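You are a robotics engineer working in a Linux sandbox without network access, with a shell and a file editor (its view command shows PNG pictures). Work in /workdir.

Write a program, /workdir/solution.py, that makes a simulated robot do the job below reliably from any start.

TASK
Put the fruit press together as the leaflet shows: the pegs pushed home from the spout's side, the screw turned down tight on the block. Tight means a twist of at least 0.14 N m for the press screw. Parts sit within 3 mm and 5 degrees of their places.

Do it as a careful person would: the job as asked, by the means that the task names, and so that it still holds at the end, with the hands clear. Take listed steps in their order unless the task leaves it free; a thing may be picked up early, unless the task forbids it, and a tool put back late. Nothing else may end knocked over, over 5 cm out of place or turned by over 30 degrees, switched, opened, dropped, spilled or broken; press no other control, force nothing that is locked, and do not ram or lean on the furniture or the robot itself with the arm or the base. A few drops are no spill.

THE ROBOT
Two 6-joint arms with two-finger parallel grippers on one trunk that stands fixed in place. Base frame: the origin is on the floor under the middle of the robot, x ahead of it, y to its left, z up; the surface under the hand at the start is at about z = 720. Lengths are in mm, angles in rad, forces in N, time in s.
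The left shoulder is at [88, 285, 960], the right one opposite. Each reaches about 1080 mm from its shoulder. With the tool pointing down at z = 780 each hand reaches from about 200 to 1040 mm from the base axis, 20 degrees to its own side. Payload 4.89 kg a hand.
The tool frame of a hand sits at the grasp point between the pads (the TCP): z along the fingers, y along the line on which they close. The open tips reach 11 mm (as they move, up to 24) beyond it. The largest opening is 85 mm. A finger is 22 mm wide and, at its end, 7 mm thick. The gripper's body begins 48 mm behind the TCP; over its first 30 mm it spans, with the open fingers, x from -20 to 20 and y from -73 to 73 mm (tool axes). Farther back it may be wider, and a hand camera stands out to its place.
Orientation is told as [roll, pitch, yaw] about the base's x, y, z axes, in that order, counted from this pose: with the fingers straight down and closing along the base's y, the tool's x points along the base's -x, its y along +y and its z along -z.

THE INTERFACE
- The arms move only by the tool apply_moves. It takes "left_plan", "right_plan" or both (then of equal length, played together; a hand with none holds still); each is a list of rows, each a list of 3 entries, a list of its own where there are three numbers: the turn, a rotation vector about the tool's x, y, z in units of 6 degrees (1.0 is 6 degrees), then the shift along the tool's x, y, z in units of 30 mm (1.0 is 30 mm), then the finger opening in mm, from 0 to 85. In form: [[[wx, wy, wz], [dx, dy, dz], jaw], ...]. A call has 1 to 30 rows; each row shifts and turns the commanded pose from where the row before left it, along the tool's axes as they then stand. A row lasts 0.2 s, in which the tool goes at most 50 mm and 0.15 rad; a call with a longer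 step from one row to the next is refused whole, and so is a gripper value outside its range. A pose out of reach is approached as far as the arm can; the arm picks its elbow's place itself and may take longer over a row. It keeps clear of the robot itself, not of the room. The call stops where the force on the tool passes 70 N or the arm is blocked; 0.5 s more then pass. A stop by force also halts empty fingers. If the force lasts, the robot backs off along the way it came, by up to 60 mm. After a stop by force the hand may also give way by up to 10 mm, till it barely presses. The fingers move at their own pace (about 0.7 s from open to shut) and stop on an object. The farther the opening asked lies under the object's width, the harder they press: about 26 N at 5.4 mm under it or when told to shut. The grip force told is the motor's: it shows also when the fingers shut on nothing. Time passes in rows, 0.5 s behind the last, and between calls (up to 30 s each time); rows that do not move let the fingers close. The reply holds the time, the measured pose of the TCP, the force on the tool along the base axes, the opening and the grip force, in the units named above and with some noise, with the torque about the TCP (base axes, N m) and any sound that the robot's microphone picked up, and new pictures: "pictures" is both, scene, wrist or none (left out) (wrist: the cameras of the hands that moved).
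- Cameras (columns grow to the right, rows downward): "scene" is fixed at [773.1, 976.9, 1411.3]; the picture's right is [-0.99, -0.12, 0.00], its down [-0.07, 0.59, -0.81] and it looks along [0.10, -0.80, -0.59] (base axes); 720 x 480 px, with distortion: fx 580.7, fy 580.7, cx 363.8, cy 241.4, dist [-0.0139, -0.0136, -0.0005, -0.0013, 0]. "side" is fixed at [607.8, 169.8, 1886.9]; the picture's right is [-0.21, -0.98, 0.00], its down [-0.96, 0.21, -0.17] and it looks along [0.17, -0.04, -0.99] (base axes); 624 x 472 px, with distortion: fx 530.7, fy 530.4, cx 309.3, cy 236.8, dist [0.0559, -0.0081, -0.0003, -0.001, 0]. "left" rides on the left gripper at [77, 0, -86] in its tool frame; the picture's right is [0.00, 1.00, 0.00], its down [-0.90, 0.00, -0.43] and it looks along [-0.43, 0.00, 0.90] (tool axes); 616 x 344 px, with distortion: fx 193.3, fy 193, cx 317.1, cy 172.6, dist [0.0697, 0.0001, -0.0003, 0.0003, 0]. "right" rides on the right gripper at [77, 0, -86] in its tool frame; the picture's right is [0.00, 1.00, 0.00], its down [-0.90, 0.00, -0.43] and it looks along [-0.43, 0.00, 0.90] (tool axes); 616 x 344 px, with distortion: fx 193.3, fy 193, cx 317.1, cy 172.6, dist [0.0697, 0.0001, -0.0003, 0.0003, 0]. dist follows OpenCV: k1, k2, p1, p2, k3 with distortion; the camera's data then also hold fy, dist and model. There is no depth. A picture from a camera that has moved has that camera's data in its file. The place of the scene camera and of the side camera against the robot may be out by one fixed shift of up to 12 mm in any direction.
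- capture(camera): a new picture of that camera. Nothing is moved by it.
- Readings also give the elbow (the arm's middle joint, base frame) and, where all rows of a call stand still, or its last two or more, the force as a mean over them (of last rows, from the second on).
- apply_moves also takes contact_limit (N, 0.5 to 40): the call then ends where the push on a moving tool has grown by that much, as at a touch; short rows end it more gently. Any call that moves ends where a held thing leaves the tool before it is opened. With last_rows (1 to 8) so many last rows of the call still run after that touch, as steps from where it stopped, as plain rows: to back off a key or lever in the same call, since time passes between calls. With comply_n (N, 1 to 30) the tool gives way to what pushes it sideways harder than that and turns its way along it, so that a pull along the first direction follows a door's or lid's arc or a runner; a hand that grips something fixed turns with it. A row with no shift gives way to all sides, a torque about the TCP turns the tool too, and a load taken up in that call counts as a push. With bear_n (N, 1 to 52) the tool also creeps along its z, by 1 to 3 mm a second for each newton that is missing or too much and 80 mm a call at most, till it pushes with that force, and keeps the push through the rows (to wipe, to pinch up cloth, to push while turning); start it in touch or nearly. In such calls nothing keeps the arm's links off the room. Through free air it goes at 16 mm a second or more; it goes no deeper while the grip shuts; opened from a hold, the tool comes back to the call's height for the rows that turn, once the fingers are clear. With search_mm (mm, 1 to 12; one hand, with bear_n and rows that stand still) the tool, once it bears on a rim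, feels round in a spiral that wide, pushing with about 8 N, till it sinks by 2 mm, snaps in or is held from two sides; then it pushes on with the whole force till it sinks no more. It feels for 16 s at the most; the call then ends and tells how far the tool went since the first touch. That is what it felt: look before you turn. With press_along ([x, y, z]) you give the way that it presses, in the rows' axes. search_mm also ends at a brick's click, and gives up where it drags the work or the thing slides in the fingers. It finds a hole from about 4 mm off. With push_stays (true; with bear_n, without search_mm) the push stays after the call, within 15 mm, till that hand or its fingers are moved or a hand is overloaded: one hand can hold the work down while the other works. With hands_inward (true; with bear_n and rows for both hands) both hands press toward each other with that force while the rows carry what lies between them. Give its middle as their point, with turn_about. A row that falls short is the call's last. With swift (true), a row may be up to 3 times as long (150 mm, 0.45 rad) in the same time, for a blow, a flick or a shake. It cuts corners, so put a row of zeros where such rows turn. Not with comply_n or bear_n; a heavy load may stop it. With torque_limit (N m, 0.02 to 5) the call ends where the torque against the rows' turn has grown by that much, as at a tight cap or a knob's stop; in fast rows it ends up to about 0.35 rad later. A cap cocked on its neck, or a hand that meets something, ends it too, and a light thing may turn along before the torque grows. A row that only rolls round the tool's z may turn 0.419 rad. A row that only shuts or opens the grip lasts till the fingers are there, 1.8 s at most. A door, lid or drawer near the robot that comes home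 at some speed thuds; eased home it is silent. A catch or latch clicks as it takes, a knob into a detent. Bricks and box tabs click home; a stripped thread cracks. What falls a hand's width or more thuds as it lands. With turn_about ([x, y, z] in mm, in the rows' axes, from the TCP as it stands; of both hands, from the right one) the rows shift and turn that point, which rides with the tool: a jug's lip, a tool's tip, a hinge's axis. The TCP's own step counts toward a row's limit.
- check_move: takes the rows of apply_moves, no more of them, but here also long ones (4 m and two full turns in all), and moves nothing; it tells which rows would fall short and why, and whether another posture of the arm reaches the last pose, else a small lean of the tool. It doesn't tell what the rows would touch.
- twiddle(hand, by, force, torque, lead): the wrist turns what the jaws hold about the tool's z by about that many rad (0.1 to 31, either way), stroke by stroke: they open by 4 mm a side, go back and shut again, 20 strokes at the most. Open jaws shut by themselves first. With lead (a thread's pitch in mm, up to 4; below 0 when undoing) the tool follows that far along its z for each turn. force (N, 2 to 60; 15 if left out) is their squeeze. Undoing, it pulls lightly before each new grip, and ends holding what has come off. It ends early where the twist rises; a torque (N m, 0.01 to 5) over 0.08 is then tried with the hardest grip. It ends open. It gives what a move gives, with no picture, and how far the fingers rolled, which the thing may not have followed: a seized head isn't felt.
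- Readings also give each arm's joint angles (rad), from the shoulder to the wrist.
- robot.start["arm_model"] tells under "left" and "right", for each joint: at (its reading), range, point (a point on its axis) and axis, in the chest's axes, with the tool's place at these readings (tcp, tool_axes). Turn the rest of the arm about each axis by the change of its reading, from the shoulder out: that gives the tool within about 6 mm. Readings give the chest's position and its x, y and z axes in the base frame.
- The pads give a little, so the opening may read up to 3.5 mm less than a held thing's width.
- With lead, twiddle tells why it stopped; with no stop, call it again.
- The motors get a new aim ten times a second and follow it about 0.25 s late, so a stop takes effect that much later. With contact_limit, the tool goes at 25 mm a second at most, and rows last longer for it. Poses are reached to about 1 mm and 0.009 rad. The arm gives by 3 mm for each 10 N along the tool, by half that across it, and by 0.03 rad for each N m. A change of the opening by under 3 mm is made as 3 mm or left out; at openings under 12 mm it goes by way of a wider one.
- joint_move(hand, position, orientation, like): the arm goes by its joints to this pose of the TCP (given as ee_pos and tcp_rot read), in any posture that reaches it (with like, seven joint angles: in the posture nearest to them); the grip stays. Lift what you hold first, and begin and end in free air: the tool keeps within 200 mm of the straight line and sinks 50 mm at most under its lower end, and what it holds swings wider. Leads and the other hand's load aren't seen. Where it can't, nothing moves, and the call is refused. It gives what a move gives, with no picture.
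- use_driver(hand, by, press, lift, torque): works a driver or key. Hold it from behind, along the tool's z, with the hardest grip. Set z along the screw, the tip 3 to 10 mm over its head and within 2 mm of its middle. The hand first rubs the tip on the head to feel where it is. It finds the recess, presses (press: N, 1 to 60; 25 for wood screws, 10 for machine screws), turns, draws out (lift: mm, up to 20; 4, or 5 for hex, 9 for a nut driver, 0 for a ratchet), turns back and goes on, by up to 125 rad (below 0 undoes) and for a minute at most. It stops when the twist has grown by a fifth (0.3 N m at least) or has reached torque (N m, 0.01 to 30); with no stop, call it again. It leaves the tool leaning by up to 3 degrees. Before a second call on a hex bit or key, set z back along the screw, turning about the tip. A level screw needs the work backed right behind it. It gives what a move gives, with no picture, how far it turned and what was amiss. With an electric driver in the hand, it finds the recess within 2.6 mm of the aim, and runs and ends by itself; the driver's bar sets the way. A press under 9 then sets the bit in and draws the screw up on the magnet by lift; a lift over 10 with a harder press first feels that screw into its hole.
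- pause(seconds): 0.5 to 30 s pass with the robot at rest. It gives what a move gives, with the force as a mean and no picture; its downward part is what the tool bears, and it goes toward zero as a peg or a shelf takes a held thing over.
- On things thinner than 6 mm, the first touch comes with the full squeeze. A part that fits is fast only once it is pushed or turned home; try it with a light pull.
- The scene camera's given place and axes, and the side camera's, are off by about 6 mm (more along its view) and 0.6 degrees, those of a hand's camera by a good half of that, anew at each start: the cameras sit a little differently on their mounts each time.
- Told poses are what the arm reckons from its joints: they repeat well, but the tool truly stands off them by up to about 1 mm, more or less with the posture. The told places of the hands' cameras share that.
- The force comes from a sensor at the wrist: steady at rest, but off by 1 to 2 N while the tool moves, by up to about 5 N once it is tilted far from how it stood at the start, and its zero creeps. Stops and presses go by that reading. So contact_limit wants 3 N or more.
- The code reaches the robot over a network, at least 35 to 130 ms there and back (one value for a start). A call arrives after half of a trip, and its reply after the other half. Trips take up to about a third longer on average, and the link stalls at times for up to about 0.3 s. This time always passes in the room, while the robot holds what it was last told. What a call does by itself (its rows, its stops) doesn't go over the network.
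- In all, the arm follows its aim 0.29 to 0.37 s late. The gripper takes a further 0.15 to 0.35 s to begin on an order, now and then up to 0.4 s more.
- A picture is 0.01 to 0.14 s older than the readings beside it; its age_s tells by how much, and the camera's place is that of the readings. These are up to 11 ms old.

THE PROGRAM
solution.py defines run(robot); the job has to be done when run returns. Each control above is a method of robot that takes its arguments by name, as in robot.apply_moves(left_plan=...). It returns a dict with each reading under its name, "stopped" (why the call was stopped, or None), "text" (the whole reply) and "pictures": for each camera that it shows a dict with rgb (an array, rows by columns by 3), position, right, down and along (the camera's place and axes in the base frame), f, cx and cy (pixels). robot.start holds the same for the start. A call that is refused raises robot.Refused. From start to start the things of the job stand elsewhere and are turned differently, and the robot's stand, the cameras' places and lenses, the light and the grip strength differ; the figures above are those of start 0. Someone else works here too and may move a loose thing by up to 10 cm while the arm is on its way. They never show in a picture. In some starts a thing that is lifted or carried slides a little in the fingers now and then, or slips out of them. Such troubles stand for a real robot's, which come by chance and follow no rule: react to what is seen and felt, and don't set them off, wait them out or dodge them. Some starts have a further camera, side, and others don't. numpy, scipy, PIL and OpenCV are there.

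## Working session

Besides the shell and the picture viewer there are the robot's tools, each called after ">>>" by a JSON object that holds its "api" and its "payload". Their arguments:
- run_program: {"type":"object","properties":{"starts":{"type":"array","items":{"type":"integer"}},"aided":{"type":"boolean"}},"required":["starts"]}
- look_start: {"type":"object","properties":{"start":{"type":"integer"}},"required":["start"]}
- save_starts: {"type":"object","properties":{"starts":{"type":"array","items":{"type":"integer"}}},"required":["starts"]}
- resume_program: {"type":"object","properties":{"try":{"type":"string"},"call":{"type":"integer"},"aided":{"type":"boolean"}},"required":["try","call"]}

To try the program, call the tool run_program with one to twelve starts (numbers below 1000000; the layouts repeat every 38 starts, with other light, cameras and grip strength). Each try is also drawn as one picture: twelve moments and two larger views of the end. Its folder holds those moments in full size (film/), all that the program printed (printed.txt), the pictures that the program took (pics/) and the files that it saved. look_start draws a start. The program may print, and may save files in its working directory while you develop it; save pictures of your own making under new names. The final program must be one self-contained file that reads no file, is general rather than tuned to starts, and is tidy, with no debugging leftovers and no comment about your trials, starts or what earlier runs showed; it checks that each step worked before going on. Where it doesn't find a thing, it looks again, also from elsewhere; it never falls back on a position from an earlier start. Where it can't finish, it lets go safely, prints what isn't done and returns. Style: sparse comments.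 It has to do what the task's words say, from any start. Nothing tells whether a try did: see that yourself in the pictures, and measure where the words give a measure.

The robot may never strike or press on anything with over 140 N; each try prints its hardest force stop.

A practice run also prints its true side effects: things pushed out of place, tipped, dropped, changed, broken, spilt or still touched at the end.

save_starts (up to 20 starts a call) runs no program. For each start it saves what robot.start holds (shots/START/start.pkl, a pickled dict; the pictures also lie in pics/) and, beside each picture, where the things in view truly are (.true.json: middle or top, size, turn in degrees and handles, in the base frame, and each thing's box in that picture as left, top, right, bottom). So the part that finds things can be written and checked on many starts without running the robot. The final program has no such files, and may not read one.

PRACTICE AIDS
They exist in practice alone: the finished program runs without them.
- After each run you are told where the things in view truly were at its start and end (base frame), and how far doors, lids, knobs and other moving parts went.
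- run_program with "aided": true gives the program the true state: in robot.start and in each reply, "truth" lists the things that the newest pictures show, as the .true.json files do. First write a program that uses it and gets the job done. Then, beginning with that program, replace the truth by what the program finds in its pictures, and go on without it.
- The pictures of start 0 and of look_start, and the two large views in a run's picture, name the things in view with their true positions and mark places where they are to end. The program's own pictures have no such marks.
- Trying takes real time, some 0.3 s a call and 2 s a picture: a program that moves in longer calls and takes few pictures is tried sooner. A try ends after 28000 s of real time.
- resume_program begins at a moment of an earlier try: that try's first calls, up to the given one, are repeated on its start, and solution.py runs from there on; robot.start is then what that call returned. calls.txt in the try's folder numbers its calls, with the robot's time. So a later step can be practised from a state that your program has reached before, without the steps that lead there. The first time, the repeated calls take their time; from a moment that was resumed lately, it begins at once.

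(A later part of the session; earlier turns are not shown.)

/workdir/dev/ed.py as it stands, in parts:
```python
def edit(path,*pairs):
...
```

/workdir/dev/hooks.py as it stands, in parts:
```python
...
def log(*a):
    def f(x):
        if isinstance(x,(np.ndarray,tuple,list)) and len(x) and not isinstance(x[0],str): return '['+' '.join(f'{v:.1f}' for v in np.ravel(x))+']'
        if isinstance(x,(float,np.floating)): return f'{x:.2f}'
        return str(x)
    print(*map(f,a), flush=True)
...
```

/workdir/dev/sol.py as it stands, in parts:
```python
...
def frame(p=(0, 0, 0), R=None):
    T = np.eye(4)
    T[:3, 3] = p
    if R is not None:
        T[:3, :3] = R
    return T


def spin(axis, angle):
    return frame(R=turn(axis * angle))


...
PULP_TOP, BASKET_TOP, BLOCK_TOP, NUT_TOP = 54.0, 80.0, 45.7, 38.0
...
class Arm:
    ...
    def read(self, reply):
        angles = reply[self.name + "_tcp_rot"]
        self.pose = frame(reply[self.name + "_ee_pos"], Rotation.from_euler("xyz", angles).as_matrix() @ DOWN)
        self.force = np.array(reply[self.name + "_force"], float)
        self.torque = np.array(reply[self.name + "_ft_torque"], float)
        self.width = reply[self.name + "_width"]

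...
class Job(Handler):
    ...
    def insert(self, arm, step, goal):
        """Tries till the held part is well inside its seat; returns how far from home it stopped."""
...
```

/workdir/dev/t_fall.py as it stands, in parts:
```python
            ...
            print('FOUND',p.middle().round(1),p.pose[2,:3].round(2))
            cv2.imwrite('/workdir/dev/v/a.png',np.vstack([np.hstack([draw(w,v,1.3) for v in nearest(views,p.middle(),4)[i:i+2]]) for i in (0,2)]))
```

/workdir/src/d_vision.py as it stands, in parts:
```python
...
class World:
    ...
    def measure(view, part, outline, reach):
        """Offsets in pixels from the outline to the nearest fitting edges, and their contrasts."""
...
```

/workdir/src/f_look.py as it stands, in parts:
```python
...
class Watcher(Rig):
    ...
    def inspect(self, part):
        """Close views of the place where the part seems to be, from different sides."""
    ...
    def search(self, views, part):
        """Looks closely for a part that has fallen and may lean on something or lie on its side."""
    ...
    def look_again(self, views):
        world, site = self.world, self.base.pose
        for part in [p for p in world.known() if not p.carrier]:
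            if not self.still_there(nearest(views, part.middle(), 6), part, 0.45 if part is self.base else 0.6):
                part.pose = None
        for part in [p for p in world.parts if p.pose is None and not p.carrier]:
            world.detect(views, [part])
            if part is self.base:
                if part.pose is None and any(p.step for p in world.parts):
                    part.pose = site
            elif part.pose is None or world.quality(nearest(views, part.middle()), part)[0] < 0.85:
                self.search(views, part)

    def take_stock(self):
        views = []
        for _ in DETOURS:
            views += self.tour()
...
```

```bash
cd /workdir; cat src/g_plan.py src/h_hands.py
```

```text
# ---------------------------------------------------------------- planning grips and places

Grip = collections.namedtuple("Grip", "tool width opening cost")
Plan = collections.namedtuple("Plan", "score arm grip goal")
# Poses in which a part may end, the shift from which it gets there, and an extra cost for each grip.
Seat = collections.namedtuple("Seat", "goals entry wish")
APPROACH, LIFT = 45, 45


def pinches(kind, up):
    """Where to pinch a part: point, closing axis, width, depth of the pads, leans and a cost."""
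    leans = (0, -15, 15, -30, 30, -45, 45, -58, 58)
    if kind == "post":
        for closing, width, tenon in ((X, 26, 16), (Y, 35, 22)):
            for z in (114, 98, 130, 75, 155):
                yield (0, 0, z), closing, width, 14, leans, abs(z - 114) / 6
            for z in (20, 190):
                yield (0, 0, z), closing, tenon, 9, leans, 25
    elif kind == "beam":
        for x in (0, -15, 15, -35, 35, -65, 65):
            yield (x, 0, 16), Y, 48, 12, leans, abs(x) / 2
            if abs(x) > 30:
                yield (x, 0, 15), Z, 30, 12, leans, abs(x) / 2 + 5
    elif kind == "peg":
        yield (-17, 0, 0), unit(np.cross(up, X)), 17, 7, leans + (-22, 22), 0
        for x in (16, 36):
            yield (x, 0, 0), unit(np.cross(up, X)), 7.6, 6, leans, 20
    elif kind == "screw":
        yield (0, 0, KNOB), unit(np.cross(up, Z)), 56, 12, leans, 0
        for z in (78, 62):
            yield (0, 0, z), unit(np.cross(up, Z)), 12, 7, leans, 20
        for lean in leans:
            yield (0, 0, KNOB), Z, 16, 11 * abs(np.sin(rad(lean))) - 13 * np.cos(rad(lean)), [lean], 20
    else:
        fallen = up[2] < 0.5
        for radial in np.c_[np.cos(ROUND), np.sin(ROUND), 0 * ROUND]:
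            if kind == "block" and radial[1] >= 0:
                yield (0, 0, 34), radial, 34, 12, leans, 0
                if fallen:
                    yield (0, 0, 6), radial, 69, 10, leans, 10
            elif kind == "basket":
                yield radial * 38.5 + Z * 71, radial, 7, 12, leans, 0
                # Its full width is too much for the fingers, so a fallen basket is held beside its middle.
                if up[2] < -0.8:
                    yield radial * 25 + Z * 7, np.cross(Z, radial), 80, 9, leans, 10
                elif fallen and radial @ up > 0.98:
                    yield radial * 23 + Z * 40, np.cross(Z, radial), 80, 11, leans, 10
            elif kind == "base" and angle_between(radial, Y) > rad(25):
                yield radial * 51.7 + Z * 80, radial, 4, 10, leans, 0


def grips(part, pose, table):
    """Tool poses in the part's frame for taking it where it lies."""
    up = pose[2, :3]
    for point, closing, width, depth, leans, cost in pinches(part.kind, up):
        if abs(closing @ up) > 0.75:
            continue
        height = apply(pose, point)[2] - table
        for lean, across in itertools.product(rad(leans), (closing, -closing)):
            along = unit(np.cross(across, up))
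            approach = np.sin(lean) * along - np.cos(lean) * np.cross(along, across)
            corner = 11 * abs(np.sin(lean))
            sink = min((depth - corner) / np.cos(lean), (height - 1.8 - corner) / np.cos(lean))
            axes = np.array([np.cross(across, approach), across, approach]).T
            tool = frame(point + approach * (sink - tip_reach(width)), axes)
            yield Grip(tool, width, min(width + 18, 85), cost + 12 * lean ** 2)


def spot_on_table(pose):
    return Seat([pose], Z * 25, None)


def backed(T, distance):
    return T @ frame((0, 0, -distance))


class Planner(Watcher):
    def __init__(self, robot):
        super().__init__(robot)
        self.failed = []
        self.ceiling = np.full(GRID.shape[:2], 300.0)

    def merit(self, arm, poses, opening, part):
        """How comfortable a set of tool poses is; None if one is out of reach or touches something."""
        slack = min(map(arm.slack, poses))
        if slack < 4:
            return None
        room = self.clearance(arm, poses, opening, ignore=[part], alone=True).min()
        across = max(-arm.side * poses[0][1, 3] - 100, 0)
        return None if room < 2.5 else min(slack, 30) / 3 + min(room, 14) - across / 30

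    def plan(self, part, seat, pose=None):
        """The best arm, grip and goal (its number) for taking the part to the seat, or None."""
        pose = part.pose if pose is None else pose
        picks = []
        for grip in grips(part, pose, self.world.z):
            cost, T = grip.cost + (seat.wish(grip) if seat.wish else 0), pose @ grip.tool
            balls = hand_balls(grip.opening)
            swept = np.array([apply(backed(grip.tool, back), balls[:, :3]) for back in (0, 12, 24)])
            if cost == np.inf or (part.shape.distance(swept) < balls[:, 3] * 1.15).any():
                continue
            for arm in self.arms:
                for less in (0, 10) if grip.opening > grip.width + 15 else (0,):
                    merit = self.merit(arm, [T, backed(T, APPROACH), shifted(T, Z * LIFT)], grip.opening - less, part)
                    if merit is not None:
                        merit -= 8 * sum(a is arm and np.less(gap(T, F), (12, 0.2)).all() for a, F in self.failed)
                        picks.append((merit - cost - less, arm, grip._replace(opening=grip.opening - less)))
                        break
        picks.sort(key=lambda pick: -pick[0])
        best = None
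        for number, (score, arm, grip) in enumerate(picks):
            if best and (score + 24 < best.score or number > 60):
                break
            start = arm.solve(pose @ grip.tool)[0]
            for index, goal in enumerate(seat.goals):
                T = goal @ grip.tool
                effort = np.abs(arm.solve(T)[0] - start)[3:].sum()
                if best and score + 24 - effort < best.score:
                    continue
                merit = self.merit(arm, [T, shifted(T, seat.entry), backed(T, 35)], grip.opening - 6, part)
                if merit is not None and (not best or score + merit - effort > best.score):
                    best = Plan(score + merit - effort, arm, grip, index)
        return best

    def free_spots(self, part, lying):
        """Poses like this one elsewhere on the table, with room for the part and the fingers, the handiest first."""
        world = self.world
        top = apply(lying, part.shape.points)[:, 2].max() - world.z
        taken = (world.inland == 0) | (self.ceiling < top + 5) | (world.fixture_gap < 30)
        for other in world.known():
            if other is not part:
                taken |= world.footprint(other, 6)
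        room = ndimage.distance_transform_edt(~taken) * CELL
        cells = GRID[::8, ::8].reshape(-1, 2)
        cells = cells[(lookup(room, cells) > 25) & (norm(cells, axis=1) < 1010)]
        here = part.middle()
        lying = shifted(lying, -here * (1, 1, 0))
        spots = []
        for yaw in ROUND[::2] if part.has_heading() else (0,):
            outline = apply(spin(Z, yaw) @ lying, part.shape.points)[:, :2]
            gaps = lookup(room, cells[:, None] + outline).min(1)
            for cell, width in zip(cells[gaps > 16], gaps[gaps > 16]):
                cost = norm(cell - here[:2]) + 30 * abs(wrap(yaw)) + 7 * max(36 - width, 0) + 2 * max(norm(cell) - 850, 0)
                spots.append((cost, cell, yaw))
        offered = []
        for _, cell, yaw in sorted(spots, key=lambda spot: spot[0]):
            if len(offered) < 40 and all(norm(cell - c) > 70 or abs(wrap(yaw - y)) > 0.9 for c, y in offered):
                offered.append((cell, yaw))
                yield flat(*cell, 0, yaw) @ lying


# ---------------------------------------------------------------- taking and putting

class Handler(Planner):
    def confirm(self, arm, part):
        if not self.still_there([self.see(arm)], part):
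            raise Trouble(f"the {part.kind} is not where it was")

    def feel(self, arm, goal, force, step=2.0):
        """Goes toward the goal until something is touched; returns the way that is left."""
        arm.aim = arm.pose
        self.line(arm, goal, step, contact_limit=force)
        arm.aim = arm.pose
        return gap(arm.pose, goal)[0]

    def pinch(self, arm, part, grip):
        """Goes the last bit to the part and shuts the fingers on it."""
        goal = part.pose @ grip.tool
        if self.feel(arm, backed(goal, 6), 8, 5) > 4 or self.feel(arm, goal, 6) > 3:
            self.move(arm, backed(goal, APPROACH))
            raise Trouble(f"the fingers met something above the {part.kind}")
        self.set_jaw(arm, 0)
        log("  closed", arm.width, arm.force, inv(goal)[:3] @ arm.pose[:, 3])
        if not max(grip.width - 8, 1.5) < arm.width < grip.width + 6:
            self.set_jaw(arm, grip.opening)
            self.move(arm, backed(goal, APPROACH))
            raise Trouble(f"the {part.kind} was not caught")
        offset = apply(inv(goal), arm.pose[:3, 3]) * (1, 0, 1)
        part.hand_over(arm, arm.pose @ inv(grip.tool @ frame(offset)))
        arm.held, arm.held_width, arm.held_grip = part, arm.width, part.local

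    def draw_out(self, arm):
        """Draws the held part along the table if something overhangs it."""
        def room(shifts):
            return self.clearance(arm, [shifted(arm.pose, d) for d in shifts], arm.width, arm.held).min()

        least = min(room([0 * Z]) - 2, 1)
        if room(np.linspace(0, Z * LIFT, 12)) < least:
            for pull in (turn(Z * side) @ (length, 0, 1.5) for length in (20, 40, 65) for side in ROUND):
                if room([*np.linspace(0, pull, 8), *np.linspace(pull, pull + Z * LIFT, 12)]) > least:
                    log("  draw out", pull)
                    return self.move(arm, shifted(arm.pose, pull), 5)

    def take(self, part, plan, lift=LIFT):
        arm, grip = plan.arm, plan.grip
        log("take", part.kind, arm.name, plan.score, np.degrees(arm.solve(part.pose @ grip.tool)[0]))
        self.park(self.other(arm))
        self.failed.append((arm, part.pose @ grip.tool))
        for _ in range(3):
            before = part.pose @ grip.tool
            self.travel(arm, backed(before, APPROACH), grip.opening)
            self.confirm(arm, part)
            if np.less(gap(before, part.pose @ grip.tool), (4, 0.07)).all():
                break
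        arm.held_from = part.pose
        self.pinch(arm, part, grip)
        self.failed.pop()
        if lift == LIFT:
            self.draw_out(arm)
        self.move(arm, shifted(arm.pose, Z * lift), 12)
        log("  lifted", arm.width, arm.force, arm.torque)
        self.look_at_load(arm)

    def look_at_load(self, arm, proof=0.25):
        """Measures how the part sits in the fingers; it is taken to have slid only if that fits clearly better."""
        part, view = arm.held, self.see(arm)
        part.local = arm.held_grip
        fast, pivot = part.pose, part.pivot()
        self.world.fit([view], {part: HELD_FAST}, (3, 2, 2, 1.5))
        slides, freedom = [frame(Z * sunk, turn(Y * tilt)) for sunk, tilt in ((0, 0), (8, 0), (2, -0.1), (2, 0.1))], SLID
        if part is self.base:
            slides, freedom = slides + [spin(X, tilt) for tilt in (-0.18, -0.09, 0.09, 0.18)], SAGGED
        slid, gain = self.world.rival(view, part, [pivot @ T @ inv(pivot) @ fast for T in slides], freedom)
        if gain > proof:
            part.pose = slid
            arm.held_grip = part.local
        log("  in hand", part.kind, (part.middle() - part.middle(fast)) @ arm.pose[:3, :3],
            np.degrees(rotvec(part.pose[:3, :3] @ fast[:3, :3].T) @ arm.pose[:3, :3]), gain,
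            (part.middle(slid) - part.middle(fast)) @ arm.pose[:3, :3])
        return view

    def let_go(self, arm):
        arm.held.hand_over(None, arm.held.pose)
        arm.held, arm.aim = None, arm.pose
        self.set_jaw(arm, arm.width + 12)
        self.move(arm, backed(arm.pose, 35), 15)

    def put_down(self, arm, pose):
        part = arm.held
        self.travel(arm, shifted(pose, Z * 20) @ inv(part.local))
        self.look_at_load(arm)
        self.settle(arm, shifted(pose, Z * 14) @ inv(part.local))
        for _ in range(2):
            left = self.feel(arm, shifted(pose, Z * -6) @ inv(part.local), 8 if part is self.base else 4, 1.5)
            if left < 9:
                break
        log("  down", left, arm.force)
        self.let_go(arm)
        halfway = part.kind in HALFWAY and pose[2, 2] < 0.5
        part.pose = self.world.propped(part) if halfway else self.world.rested(part)
        self.confirm(arm, part)

    def move_aside(self, part, usable, halfway=False):
        """Puts the part on a free spot of the table from which usable(pose) holds, if there is one."""
        if not self.plan(part, spot_on_table(shifted(part.pose, Z * 5))):
            return False
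        for pose in self.free_spots(part, self.world.propped(part) if halfway else self.world.rested(part)):
            plan = usable(pose) and self.plan(part, spot_on_table(pose))
            if plan:
                log("aside", part.kind, part.middle(), part.middle(pose))
                self.take(part, plan)
                self.put_down(plan.arm, pose)
                return True
        return False

    def prop_up(self, part):
        """Puts a part that has fallen over into a pose from which one more grip can set it upright."""
        def can_be_righted(pose):
            goals = [flat(*part.middle(pose)[:2], self.world.z, yaw) for yaw in ROUND[::2]]
            return self.plan(part, Seat(goals, Z * 25, None), pose)

        return part.kind in HALFWAY and part.pose[2, 2] < 0.5 and self.move_aside(part, can_be_righted, True)

    def make_room(self, part):
        """Moves the nearest thing that may be moved away from the part."""
        points = apply(part.pose, part.shape.points)
        others = [(p.distance(points).min(), p) for p in self.loose() if p is not part and p.kind != "stand"]
        for distance, other in sorted(others, key=lambda entry: entry[0]):
            if distance < 70 and self.move_aside(other, lambda T: part.distance(apply(T, other.shape.points)).min() > 70):
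                return True
        return False

    def fetch(self, parts, seat, lift=LIFT):
        """Takes one of the parts in a grip that suits the seat, if need be by way of a handier spot."""
        for _ in range(5):
            plans = [(plan, part) for part in parts for plan in [self.plan(part, seat)] if plan]
            if plans:
                plan, part = max(plans, key=lambda entry: entry[0].score)
                self.take(part, plan, lift)
                return plan
            if not any(self.move_aside(part, functools.partial(self.plan, part, seat)) for part in parts):
                if not any(map(self.prop_up, parts)) and not any(map(self.make_room, parts)):
                    break
        raise Trouble(f"there is no way to take the {parts[0].kind}")
```

```bash
cd /workdir; cat src/c_arm.py src/e_motion.py
```

```text
# ---------------------------------------------------------------- the arms

class Trouble(Exception):
    """A step did not go as planned."""


class Arm:
    def __init__(self, robot, name):
        self.robot, self.name = robot, name
        self.side = 1 if name == "left" else -1
        start = robot.start
        model = start["arm_model"][name]
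        point, across = np.array(model["point"], float), np.array(model["axis"][1], float)
        self.origin = point[0] + start["chest position"]
        self.offset = (point[5] - point[0]) @ across
        in_plane = point - np.outer(point @ across, across)
        self.upper, self.fore = norm(in_plane[3] - in_plane[1]), norm(in_plane[4] - in_plane[3])
        self.wrist = (point[6] - point[5]) @ unit(np.cross(np.array(model["tool_axes"][2]), across))
        self.length = (np.array(model["tcp"]) - point[5]) @ np.array(model["tool_axes"][2])
        self.mount = None
        self.correction = np.zeros(6)
        self.held = self.held_width = self.held_grip = self.held_from = None
        self.read(start)
        self.aim, self.jaw = self.pose, min(self.width, 85.0)

    def read(self, reply):
        angles = reply[self.name + "_tcp_rot"]
        self.pose = frame(reply[self.name + "_ee_pos"], Rotation.from_euler("xyz", angles).as_matrix() @ DOWN)
        self.force = np.array(reply[self.name + "_force"], float)
        self.torque = np.array(reply[self.name + "_ft_torque"], float)
        self.width = reply[self.name + "_width"]

    def solve(self, T):
        """Angles (swing, shoulder, elbow, wrist lean, wrist bend, roll) and the reach to spare."""
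        x, z = T[:3, 0], T[:3, 2]
        W = T[:3, 3] - self.length * z - self.origin
        swing = heading(W) - np.arcsin(self.offset / max(np.hypot(W[0], W[1]), 200))
        ahead, across = np.array([np.cos(swing), np.sin(swing), 0]), np.array([-np.sin(swing), np.cos(swing), 0])
        m = unit(np.cross(z, across))
        V = W - self.wrist * m
        d, u, f = np.hypot(V @ ahead, V[2]), self.upper, self.fore
        elbow = np.arccos(np.clip((d * d - u * u - f * f) / (2 * u * f), -1, 1))
        shoulder = np.arctan2(V @ ahead, V[2]) - np.arctan2(f * np.sin(elbow), u + f * np.cos(elbow))
        bend = np.arccos(np.clip(-self.side * z @ across, -1, 1))
        roll = np.arctan2(np.cross(m, x) @ z, -m @ x)
        return np.array([swing, shoulder, elbow, np.arctan2(m @ ahead, m[2]), bend, roll]), u + f - d

    def chain(self, q):
        """Tool pose, elbow, end of the forearm and the two wrist centres for these angles."""
        ahead, across = np.array([np.cos(q[0]), np.sin(q[0]), 0]), np.array([-np.sin(q[0]), np.cos(q[0]), 0])
        elbow = self.origin + self.upper * (np.sin(q[1]) * ahead + np.cos(q[1]) * Z)
        end = elbow + self.fore * (np.sin(q[1] + q[2]) * ahead + np.cos(q[1] + q[2]) * Z)
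        m = np.sin(q[3]) * ahead + np.cos(q[3]) * Z
        first = end + self.offset * across
        second = first + self.wrist * m
        z = np.sin(q[4]) * np.cross(across, m) - self.side * np.cos(q[4]) * across
        x = turn(-z * q[5]) @ -m
        return frame(second + self.length * z, np.array([x, np.cross(z, x), z]).T), elbow, end, first, second

    def slack(self, T):
        """Room to the nearest limit of reach or joints, in mm or degrees."""
        q, reach = self.solve(T)
        lean, bend, roll = np.degrees(q[3:])
        return min(reach, 150 - np.degrees(q[2]), 171 - abs(roll), bend - 14, 146 - bend, lean + 35, 150 - lean)

    def balls(self, T, opening):
        _, elbow, end, first, second = self.chain(self.solve(T)[0])
        hand = hand_balls(int(round(opening)))
        links = [(*(a + (b - a) * s), r) for a, b, r, steps in (
            (first, second, 44, (-0.3, 0.1, 0.55)), (end, first, 46, (-0.1, 0.25, 0.6)),
            (end, elbow, 42, [-0.085]), (end, elbow, 46, np.arange(0.12, 0.8, 0.11)), (end, elbow, 66, (0.9, 1)))
            for s in steps]
        return np.vstack([np.c_[apply(T, hand[:, :3]), hand[:, 3]], links])

    def rows(self, poses, jaw):
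        rows, last = [], self.aim
        for T in poses:
            step = inv(last) @ T
            rows.append([(rotvec(step[:3, :3]) / rad(6)).tolist(), (step[:3, 3] / 30).tolist(), float(jaw)])
            last = T
        return rows


def straight(A, B, step=40.0, twist=0.13):
    """Evenly spaced poses from A (left out) to B."""
    d, a = gap(A, B)
    n = int(np.ceil(max(d / step, a / twist, 1e-6)))
    return [blend(A, B, (i + 1) / n) for i in range(n)]


def thinned(start, poses, step, twist):
    """As few of the poses as keep every row within the step and the twist."""
    kept, last, waiting = [], start, None
    for T in poses:
        d, a = gap(last, T)
        if waiting is not None and (d > step or a > twist):
            kept += straight(last, waiting, step, twist)
            last = waiting
        waiting = T
    return kept + straight(last, waiting, step, twist)


# ---------------------------------------------------------------- moving

def pointing(yaw, lean=0.0):
    """The tool's axes: straight down with the camera behind, leant ahead, then turned by yaw."""
    return turn(Z * yaw) @ turn(-Y * lean) @ DOWN


class Rig:
    """The two arms in the world that they see."""

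    def __init__(self, robot):
        self.robot, self.world = robot, World()
        self.left, self.right = self.arms = [Arm(robot, name) for name in HANDS]
        for arm in self.arms:
            arm.mount = inv(arm.pose) @ camera_pose(robot.start["pictures"][arm.name])

    def other(self, arm):
        return self.right if arm is self.left else self.left

    def note(self, reply):
        for arm in self.arms:
            arm.read(reply)
        return reply

    def play(self, plans, **options):
        """Runs {arm: poses} together. Returns why the call stopped early, if it did."""
        for first in range(0, max(map(len, plans.values())), 30):
            chunks = {arm: poses[first:first + 30] for arm, poses in plans.items()}
            rows = {arm.name + "_plan": arm.rows(chunk, arm.jaw) for arm, chunk in chunks.items()}
            reply = self.note(self.robot.apply_moves(pictures="none", **rows, **options))
            stopped = reply["stopped"] or ("out of reach" if "out of reach" in reply["text"] else None)
            for arm, chunk in chunks.items():
                arm.aim = arm.pose if stopped else chunk[-1]
            if stopped:
                log("   stop:", stopped[:110])
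                if "left the tool" in stopped:
                    self.rest(1.0)
                return stopped
        return None

    def check_grip(self, arm):
        part = arm.held
        if part and arm.width < max(arm.held_width - 11, 1.5):
            log("  slip at", arm.pose[:3, 3], arm.held_from[:3, 3])
            arm.held = None
            part.hand_over(None, None)
            raise Trouble(f"the {part.kind} slipped out of the {arm.name} hand")

    def line(self, arm, goal, step=30.0, **options):
        stopped = self.play({arm: straight(arm.aim, goal, step)}, **options)
        self.check_grip(arm)
        return stopped

    def move(self, arm, goal, step=30.0):
        """A straight move through free air."""
        if self.line(arm, goal, step) and gap(arm.pose, goal)[0] > 3:
            raise Trouble(f"the {arm.name} arm was stopped on its way")

    def settle(self, arm, goal):
        """Like move, and takes out what error is left."""
        self.move(arm, goal)
        for _ in range(3):
            d, a = gap(arm.pose, goal)
            if d < 0.35 and a < rad(0.3):
                break
            arm.aim = arm.pose
            self.move(arm, goal)
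        arm.aim = arm.pose

    def rest(self, seconds=0.5):
        self.note(self.robot.pause(seconds=seconds))

    def set_jaw(self, arm, opening):
        arm.jaw = float(np.clip(opening, 0, 85))
        self.play({arm: [arm.aim]})

    def see(self, arm):
        view = View(self.robot.capture(camera=arm.name)["pictures"][arm.name], arm, self.other(arm))
        arm.pose = view.tool
        return view

    def clearance(self, arm, poses, opening, load=None, ignore=(), alone=False):
        """For each pose, the room between the arm with its load and everything else."""
        balls = np.array([arm.balls(T, opening) for T in poses])
        if load:
            points = np.array([apply(T @ load.local, load.shape.points) for T in poses])
            balls = np.concatenate([balls, np.dstack([points, np.zeros(points.shape[:2])])], 1)
        P, r, world = balls[..., :3], balls[..., 3], self.world
        room = P[..., 2] - world.z - r + 8 * (r == 0)
        room = np.minimum(room, np.maximum(lookup(world.fixture_gap, P), P[..., 2] - world.z - 280) - r)
        for part in world.known():
            if part not in ignore and not (load and load in (part, part.carrier)):
                room = np.minimum(room, part.distance(P) - r)
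        if not alone:
            other = self.other(arm)
            theirs = other.balls(other.pose, other.width)
            theirs = theirs[theirs[:, 3] > 10]
            apart = cdist(P.reshape(-1, 3), theirs[:, :3]) - theirs[:, 3]
            room = np.minimum(room, apart.min(1).reshape(r.shape) - r - 20)
        return room.min(1)

    def raised(self, arm, T, height):
        """The pose at this height, drawn toward the shoulder as far as the reach demands."""
        inward = unit((arm.origin - T[:3, 3]) * (1, 1, 0))
        for back in range(0, 300, 12):
            up = shifted(T, Z * max(height - T[2, 3], 0) + inward * back)
            if arm.solve(up)[1] > 6:
                return up
        return T

    def leg(self, arm, A, B, way):
        """Dense poses from A to B, along a straight line, the long way round or by the joints."""
        if way == "joints":
            a, b = arm.solve(A)[0], arm.solve(B)[0]
            n = 2 + int(max(np.abs(b - a) * (45, 45, 35, 16, 16, 16)))
            return [arm.chain(a + (b - a) * s)[0] for s in np.linspace(0, 1, n)[1:]]
        w = rotvec(B[:3, :3] @ A[:3, :3].T)
        if way == "round" and norm(w) > 1:
            w = w - unit(w) * 2 * np.pi
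        n = 2 + int(max(gap(A, B)[0] / 18, norm(w) / 0.06))
        return [frame(A[:3, 3] * (1 - s) + B[:3, 3] * s, turn(w * s) @ A[:3, :3]) for s in np.linspace(0, 1, n)[1:]]

    def detours(self, arm, start, goal):
        """Corners of ways to the goal, the plainest first: up and over, nearer the shoulder, wider round the press."""
        yield [start, goal]
        top, base = max(start[2, 3], goal[2, 3]), self.world.parts[0].pose
        for wide, back, lift in itertools.product((0, 60, 130), (0, 130, 260), (0, 40, 80, 130, 190, 260)):
            rings = [[start, goal]]
            if wide and base is not None:
                rings.append([shifted(T, unit((T - base)[:3, 3] * (1, 1, 0)) * wide + Z * 10) for T in rings[-1]])
            rings.append([self.raised(arm, T, top + lift) for T in rings[-1]])
            if back:
                rings.append([shifted(T, unit((arm.origin - T[:3, 3]) * (1, 1, 0)) * back) for T in rings[-1]])
            yield [ring[0] for ring in rings] + [ring[1] for ring in rings[::-1]]

    def low_ways(self, arm, start, goal):
        """Corners of ways that take the load low over the table to a spot beside the goal."""
        heights = [apply(T @ arm.held.local, arm.held.shape.points)[:, 2].min() - self.world.z for T in (start, goal)]
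        for out, side, low, over in itertools.product((100, 160, 240), ROUND[::2], (45, 72, 115), (0, 30, 70, 190)):
            beside = shifted(goal, turn(Z * side) @ X * out)
            yield [start, shifted(start, Z * max(low - heights[0], 0)), shifted(beside, Z * (low - heights[1])),
                   shifted(beside, Z * over), shifted(goal, Z * over), goal]

    def peril(self, load, corners):
        """Grows with the length of a way, the load's height on it and the nearness of the edge that it could bounce to."""
        total, press = 0, self.world.parts[0].middle()
        for A, B in zip(corners, corners[1:]):
            P = np.linspace(load.middle(A @ load.local), load.middle(B @ load.local), 9)
            height = P[:, 2] - self.world.z
            landing = P + unit((P - press) * (1, 1, 0)) * 0.8 * height[:, None]
            harm = (height + 30) * (1 + 150 / (lookup(self.world.inland, landing) + 30))
            total += harm.mean() * np.dot(gap(A, B), (1, 150))
        return total

    def route(self, arm, goal, opening):
        """The legs of the first way that has room enough, or else of the roomiest."""
        start, load, checked = arm.aim, arm.held, {}
        ends = self.clearance(arm, [start, goal], opening, load)
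        least_slack = min(2, arm.slack(start) - 1, arm.slack(goal) - 1)

        def check(A, B):
            for way in ("line", "round" if load and load.kind in ("base", "basket") else "joints"):
                poses = self.leg(arm, A, B, way)
                q = np.array([arm.solve(T)[0] for T in [A] + poses])
                if np.abs(np.diff(q, axis=0)).max() < 0.3 and min(map(arm.slack, poses)) > least_slack:
                    away = np.array([[np.dot(gap(T, end), (1, 150)) for end in (start, goal)] for T in poses[::-2]])
                    room = self.clearance(arm, poses[::-2], opening, load)
                    if room.min() > min(4, ends.min() - 3):
                        return (room - np.minimum(16 if load else 22, (ends - 2 + 0.08 * away).min(1))).min(), poses
                    break
            return -np.inf, None

        ways, best = self.detours(arm, start, goal), (-np.inf, None)
        if load:
            ways = sorted([*ways, *self.low_ways(arm, start, goal)], key=functools.partial(self.peril, load))
        for corners in ways:
            spare, legs = np.inf, []
            for A, B in zip(corners, corners[1:]):
                if spare > best[0] and not np.allclose(A, B):
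                    key = A.tobytes() + B.tobytes()
                    if key not in checked:
                        checked[key] = check(A, B)
                    spare = min(spare, checked[key][0])
                    legs.append(checked[key][1])
            if spare >= 0:
                return legs
            best = max(best, (spare, legs), key=lambda entry: entry[0])
        if best[1] is None:
            raise Trouble(f"the {arm.name} arm has no free way")
        return best[1]

    def travel(self, arm, goal, jaw=None):
        """Goes to the goal round whatever is in the way."""
        arm.aim = arm.pose
        if jaw is not None:
            arm.jaw = jaw
        step, twist = (24, 0.09) if arm.held else (44, 0.14)
        poses, last = [], arm.aim
        for leg in self.route(arm, goal, max(arm.width, arm.jaw)):
            poses += thinned(last, leg, step, twist) + [leg[-1]]
            last = leg[-1]
        stopped = self.play({arm: poses or [goal]})
        self.check_grip(arm)
        if stopped and gap(arm.pose, goal)[0] > 3:
            raise Trouble(f"the {arm.name} arm was stopped on its way")

    def park(self, arm):
        home = frame((450, arm.side * 560, self.world.z + 290), pointing(0))
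        if gap(arm.pose, home)[0] > 20:
            self.travel(arm, home)
```

```bash
cd /workdir; cat dev/ed.py; cat dev/mkresume.py; cat > /tmp/e.py <<'EOF'
import sys; sys.path.insert(0,'/workdir/dev')
from ed import edit
s=open('/workdir/src/d_vision.py').read()
s+='''
    def tell_ends(self, views, basket):
        """A basket looks alike from both ends, but for the edge of the pulp inside the open one."""
        poses, votes = (basket.pose, basket.pose @ frame(Z * BASKET_TOP) @ spin(Y, np.pi)), [0, 0]
        for number, basket.pose in enumerate(poses):
            for view in views:
                outline = self.outline(view, basket)
                if outline is not None:
                    pulp = (outline[4] == 1) & (outline[0][:, 2] > PULP_TOP - 1)
                    votes[number] += np.sign(self.measure(view, basket, outline, 2)[1][pulp] - 4).sum()
        log("  ends", *votes)
        basket.pose = poses[np.argmax(votes)]
'''
open('/workdir/src/d_vision.py','w').write(s)
edit('src/f_look.py',('''                self.search(views, part)

''','''                self.search(views, part)
            if part.kind == "basket" and part.pose is not None:
                world.tell_ends(self.inspect(part), part)

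'''))
EOF
python3 /tmp/e.py; cd dev; python3 mkresume.py 1 018_110:42 018_106:73 018_111:105 017_81:20 017_85:16 017_90:39 017_102:49 017_80:34 017_94:215 017_88:115 018_108:131; cd ..; dev/build.sh dev/hooks.py /tmp/run4.py
```

```text
def edit(path,*pairs):
    path='/workdir/'+path; s=open(path).read()
    for a,b in pairs:
        if isinstance(a,tuple):
            i=s.index(a[0]); j=s.index(a[1],i) if a[1] else len(s); s=s[:i]+b+s[j:]
        else:
            assert s.count(a)>=1,(path,a); s=s.replace(a,b)
    open(path,'w').write(s)
# mkresume.py LAST run:capture ...   (capture = first picture after the drop)
from off import *
import base64,zlib,re
S=[]
for a in sys.argv[2:]:
    run,k=a.split(':'); k=int(k); run=run.replace('_','_start')
    start,R,table,ground=pickle.load(open(f'/workdir/runs/{run}/rec.pkl','rb'))
    lines=open(f'/workdir/runs/{run}/calls.txt').read().strip().split('\n')
    caps=[i for i,l in enumerate(lines) if 'capture' in l]
    pauses=[i for i,l in enumerate(lines) if 'pause' in l and caps[k-1]<i<caps[k]]
    i=pauses[-1]; print(run,lines[i][:100])
    e=R[k]; start={a:b for a,b in start.items() if a!='truth'}
    start['pictures']={c:{a:b for a,b in v.items() if a!='rgb'} for c,v in start['pictures'].items()}
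    S.append(dict(t=float(re.findall(r'[\d.]+',lines[i])[1]),start=start,table=table,ground=ground,z=e['z'],arms=e['arms'],parts=e['parts']))
blob=base64.b64encode(zlib.compress(pickle.dumps(S))).decode()
open('/tmp/run4.py','w').write(f'''
import base64,zlib,types
S=pickle.loads(zlib.decompress(base64.b64decode("{blob}")))
class Done(Exception): pass
class One(Job):
    def fit_part(s,step):
        if sum(p.step is not None for p in s.world.parts)>=s.count+{sys.argv[1]}: raise Done
        super().fit_part(step)
def run(robot):
    s=min(S,key=lambda s:abs(s['t']-robot.start['t'])); print('state',s['t'],robot.start['t'])
    rig=One(types.SimpleNamespace(start=s['start'])); rig.robot=robot; w=rig.world
    w.z=s['z']; w.inland=ndimage.distance_transform_edt(s['table'])*CELL; w.ground=s['ground']
    w.fixture_gap=ndimage.distance_transform_edt(~(s['table']&~s['ground']))*CELL+9
    rig.calibrated=rig.placed=True; rig.tours=1
    for a in rig.arms: a.correction=s['arms'][a.name][2]; a.read(robot.start); a.aim=a.pose; a.jaw=min(a.width,85)
    for p,(pose,holder,local,seat,_) in zip(w.parts,s['parts']): p.hand_over(rig.base if seat else None,pose,STEPS[seat-1] if seat else None)
    rig.count=sum(p.step is not None for p in w.parts); record(rig); seen=[]
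    try:
        for _ in range(6):
            try: rig.assemble(); break
            except (Trouble,robot.Refused) as e:
                print('Setback:',e); seen.append(str(e))
                if seen[-2:]==[str(e)]*2 and 'slipped' not in str(e): break
            except Done: print('Not further'); break
        rig.withdraw()
    finally: dump(types.SimpleNamespace(start=s['start']),rig)
''')
018_start110 219 352.0 s pause
018_start106 350 543.7 s pause
018_start111 434 732.0 s pause
017_start81 59 139.7 s pause
017_start85 41 107.3 s pause
017_start90 105 242.7 s pause
017_start102 176 355.9 s pause
017_start80 90 215.5 s pause
017_start94 809 1390.4 s pause
017_start88 424 745.5 s pause
018_start108 528 954.5 s pause
```

>>> {"api": "resume_program", "payload": {"try": "018_start110", "call": 219, "aided": true}}

```text
start 110: the program ran to its end; ended at 589 s after 86 calls; force stops 0; side effects: none; picture: runs/021_start110/film.png
truly, at the start (base frame, mm): press base middle [833.0, 45.0, 764.0], turned -89.0 degrees; press post middle [722.0, 257.0, 738.0], turned -87.0 degrees; press post middle [840.0, 341.0, 738.0], turned -85.0 degrees; press peg middle [636.0, 167.0, 728.0], turned -91.0 degrees; press peg middle [637.0, 108.0, 728.0], turned -90.0 degrees; press peg middle [652.0, 30.0, 728.0], turned -70.0 degrees; press peg middle [633.0, -47.0, 728.0], turned -93.0 degrees; slatted basket middle [805.0, -158.0, 760.0], turned 122.0 degrees; pressing block middle [662.0, -149.0, 743.0], turned -174.0 degrees; press beam middle [841.0, 466.0, 739.0], turned 155.0 degrees; press screw middle [850.0, -346.0, 737.0], turned -137.0 degrees; screw block middle [740.0, -290.0, 740.0], turned -90.0 degrees
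truly, at the end (base frame, mm): press base middle [808.0, 61.0, 764.0], turned -120.0 degrees; press post middle [762.0, -20.0, 853.0], turned -120.0 degrees; press post middle [856.0, 139.0, 853.0], turned -120.0 degrees; press peg middle [636.0, 167.0, 728.0], turned -91.0 degrees; press peg middle [844.0, 147.0, 755.0], turned -120.0 degrees; press peg middle [636.0, 41.0, 729.0], turned -40.0 degrees; press peg middle [751.0, -13.0, 755.0], turned -120.0 degrees; slatted basket middle [900.0, -159.0, 760.0], turned 131.0 degrees; pressing block middle [662.0, -149.0, 743.0], turned -174.0 degrees; press beam middle [841.0, 466.0, 739.0], turned 155.0 degrees; press screw middle [850.0, -346.0, 737.0], turned -137.0 degrees
...........................................................................................................................................................................................................................................................................................................................................................................................................................................................................................................................................................................................................................................................................................................................................................................................................................................................................................................................................................................................................................................................................................................................................................................................................................................................................................................................................................................................................................................................................................................................................................................................................................................................................................................................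........................................................................................................................................................................................................................................................................................................................................................................................................................................................................................................................................................................................................................................................................................................................................................................................................................................................................
```

```bash
cd /workdir; cut -c1-220 runs/021_start110/printed.txt | tail -70
```

```text
state 352.0 352.0
  #0@361  #1@364  #2@368  #3@372  #4@375  #5@379  #6@384  #7@390  #8@394  #9@398  #10@401  #11@405  #12@408  #13@415  confirm base 0.31 0.00 0.79 57.79
  confirm beam 0.24 0.00 0.92 54.39
  confirm stand 0.06 0.00 1.00 21.79
  confirm block 0.08 0.00 0.92 19.48
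  confirm screw 0.18 0.00 0.77 37.61
  confirm peg 0.16 0.01 1.00 18.67
  confirm peg 0.25 0.00 0.96 20.49
detect basket 0.91
  #14@422  #15@426  #16@432  #17@436  ends -100.00 0.00
site [809.2 59.7 720.1] 59.54 peg
aside peg [651.7 30.0 728.8] [636.0 40.0 728.8]
take peg right 40.90 [27.1 47.2 84.3 90.0 90.0 -6.8]
  #18@442  confirm peg 0.03 0.00 1.00 17.88
  closed 16.80 [0.5 -0.4 0.7] [-0.4 -0.0 -0.3]
  lifted 16.80 [0.1 -0.2 0.1] [0.1 0.0 0.0]
  #19@449 TRUE [0 0 0] tilt 90 90  in hand peg [-0.4 -0.0 -0.3] [0.0 -0.0 0.0] 0.00 [-0.0 -0.0 -0.8]
  #20@453 TRUE [-1  0  0] tilt 90 90  in hand peg [-0.3 0.0 -0.3] [-0.0 -0.0 -0.0] 0.00 [-0.0 0.0 -0.8]
   stop: stopped in row 12 (right hand): the force on the tool changed by as much as was asked; the commanded pose now 
  down 6.23 [0.4 -0.2 1.4]
  #21@463  confirm peg 0.52 0.00 1.00 18.23
Setback: there is no way to take the basket
  #22@500  #23@503  #24@507  #25@511  #26@514  #27@518  #28@524  #29@531  #30@534  #31@538  #32@542  #33@545  #34@549  #35@554  confirm base 0.09 0.00 0.85 75.65
  confirm beam 0.09 0.00 0.91 40.23
  confirm basket 0.46 0.06 0.90 35.95
  confirm stand 0.20 0.00 1.00 23.71
  confirm block 0.29 0.00 0.90 23.52
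  confirm screw 0.36 0.01 0.88 36.50
  confirm peg 0.50 0.00 0.97 29.48
  confirm peg 0.24 0.00 0.98 31.84
site [809.3 59.7 720.1] 59.62
Setback: there is no way to take the basket
............................................................................................................................................................................................................................
```

View /workdir/runs/021_start110/film.png

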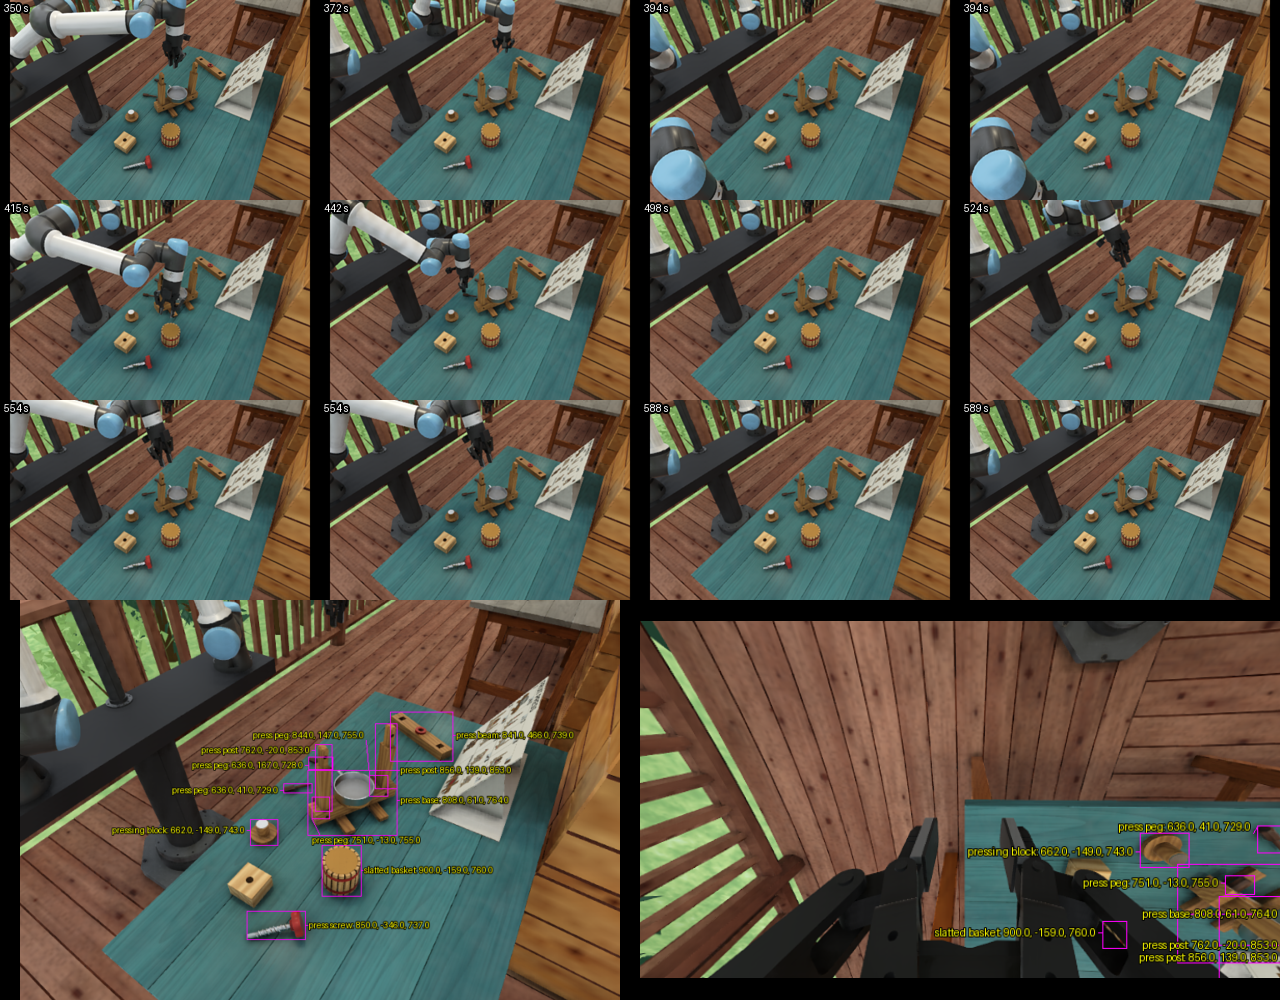

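```bash
cd /workdir/dev; cat off.py; cat t_flip.py; cat t_fall.py | head -40
```

```text
"""offline helpers"""
import sys,pickle,time,types,json,glob
sys.path[:0]=['/workdir/dev','/workdir/src']
import numpy as np, cv2
import sol
from sol import *
from common import truth, load
def _log(*a): print(*[np.round(x,2) if isinstance(x,(np.ndarray,float)) else x for x in a],flush=True)
sol.log=_log
def truth_pose(t):
    n=t['name'];c=np.array(t['centre']);y=rad(t['yaw'])
    if n=='press base': T=flat(*c[:2],720,y+np.pi); return 'base',T@frame((0,-1.5,0))
    if n=='press beam': return 'beam',flat(*c[:2],720,y)
    if n=='press post': return 'post',flat(c[0],c[1],737.5,y)@spin(X,-np.pi/2)@frame((0,0,-115))
    if n=='press peg': return 'peg',flat(c[0],c[1],728.3,y+np.pi/2)@frame((-9.5,0,0))
    if n=='slatted basket': return 'basket',flat(*c[:2],720,y)
    if n=='pressing block': return 'block',flat(*c[:2],720,y)
    if n=='screw block': return 'stand',flat(*c[:2],720,y)
    if n=='press screw': return 'screw',flat(c[0],c[1],720,y+np.pi)@SHAPES['screw'].rests[0]
    return None,None
class FakeRobot:
    def __init__(s,start): s.start=start
def survey(f,cls=None):
    start,pics=pickle.load(open(f,'rb'))
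    rig=(cls or Watcher)(FakeRobot(start)); views=[]
    for cam,pic,st in pics:
        for a in rig.arms: a.pose,a.width=st[a.name]
        arm=rig.left if cam=='left' else rig.right
        v=View(pic,arm,rig.other(arm)); v.rgb=pic['rgb']; views.append(v)
    return rig,views
def compare(world,s):
    T=[truth_pose(t) for t in truth(s%38)]; out=[]
    for p in world.parts:
        if p.pose is None: out.append(f'{p.kind}:MISSING'); continue
        c=[(norm(p.middle()-p.middle(t)),t) for k,t in T if k==p.kind]
        if not c: out.append(f'{p.kind}:notruth'); continue
        d,t=min(c,key=lambda e:e[0])
        ax={'base':1,'beam':0,'post':2,'peg':0,'screw':2}.get(p.kind)
        a=0 if ax is None else np.degrees(angle_between(p.pose[:3,ax],t[:3,ax]))
        if p.kind=='beam': a=min(a,180-a)
        out.append(f'{p.kind}:{d:.1f}/{a:.0f}'+('!!!' if d>4 or a>5 else ''))
    return ' '.join(out)
def draw(world,v,sc=2,parts=None):
    im=cv2.resize(np.clip(v.image,0,255).astype(np.uint8)[:,:,::-1],None,fx=sc,fy=sc,interpolation=cv2.INTER_CUBIC)
    for p in parts or world.known():
        o=world.outline(v,p)
        if o is None: continue
        off,con=world.measure(v,p,o,3)
        for u,g,vg in zip(v.project(apply(p.pose,o[0])),(np.abs(off)<1.2)&(con>4),o[3]):
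            cv2.circle(im,tuple(np.round((u+.5)*sc-.5).astype(int).tolist()),1,(255,255,0) if vg else (0,255,0) if g else (0,0,255),-1)
    return im
from t_plan import *
# dry recoveries from odd poses
rng=np.random.default_rng(int(sys.argv[1]))
class D(Dry):
    def fit_part(s,step):
        if step.kind==s.kind and not s.done:
            s.done=True; p=[p for p in s.loose() if p.kind==step.kind][0]; out.clear()
            R=s.R
            for _ in range(200):
                T=flat(rng.uniform(650,1000),rng.uniform(-350,400),0,rng.uniform(0,6.3))@R
                T=shifted(T,Z*(720-apply(T,p.shape.points)[:,2].min()))
                if min(q.distance(apply(T,p.shape.points)).min() for q in s.world.known() if q is not p)>3: break
            p.pose=T; out.append(str(p.middle().round())); s.set_base(); super().fit_part(step); raise KeyError
        super().fit_part(step)
CASES={'beam inv':spin(X,np.pi),'beam side':spin(X,np.pi/2),'basket inv':spin(X,np.pi),'basket side':spin(X,np.pi/2),'block inv':spin(X,np.pi),'block side':spin(X,np.pi/2+0.48)}
for name,R in [(k,CASES[k]) for k in sys.argv[3:]]:
  for k in range(int(sys.argv[2])):
    n=int(rng.integers(38)); rig,free,lf=truth_rig(n,D); rig.rows=0; rig.kind=name.split()[0]; rig.R=R; rig.done=False; t=time.process_time()
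    try: rig.assemble()
    except KeyError: res='OK'
    except Trouble as e: res='FAIL '+str(e)
    print(name,n,res,' '.join(out).replace(' (down)','*'),f'{time.process_time()-t:.0f}s',flush=True)
from rec import *
from off import _log
# t_fall.py run first last kind
def setup(run,k0,k1):
    r=Rec(run); views=[]; tr={}
    for k in range(k0,k1+1):
        views.append(r.at(k))
        for t in (r.truth['things'] if isinstance(r.truth,dict) else r.truth) or []: tr[t['name'],tuple(np.round(np.array(t['centre'])/3))]=t
    r.at(min(k1+1,len(r.R)-1))
    for v in views: v.update()
    return r,views,list(tr.values())
if __name__=='__main__':
    r,views,tr=setup(sys.argv[1],int(sys.argv[2]),int(sys.argv[3])); w=r.w
    for kind in sys.argv[4:]:
        lost=[p for p in w.parts if p.kind==kind and p.pose is None]
        print([ (t['centre'],t.get('tilt')) for t in tr if t['name']==NAMES[kind]],[p.middle().round() for p in w.known() if p.kind==kind])
        p=lost[0]; t=time.time(); h=w.hunches(views,p); print(time.time()-t); w.trace(views,p,h); print(time.time()-t)
        if p.pose is not None:
            print('FOUND',p.middle().round(1),p.pose[2,:3].round(2))
            cv2.imwrite('/workdir/dev/v/a.png',np.vstack([np.hstack([draw(w,v,1.3) for v in nearest(views,p.middle(),4)[i:i+2]]) for i in (0,2)]))
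```

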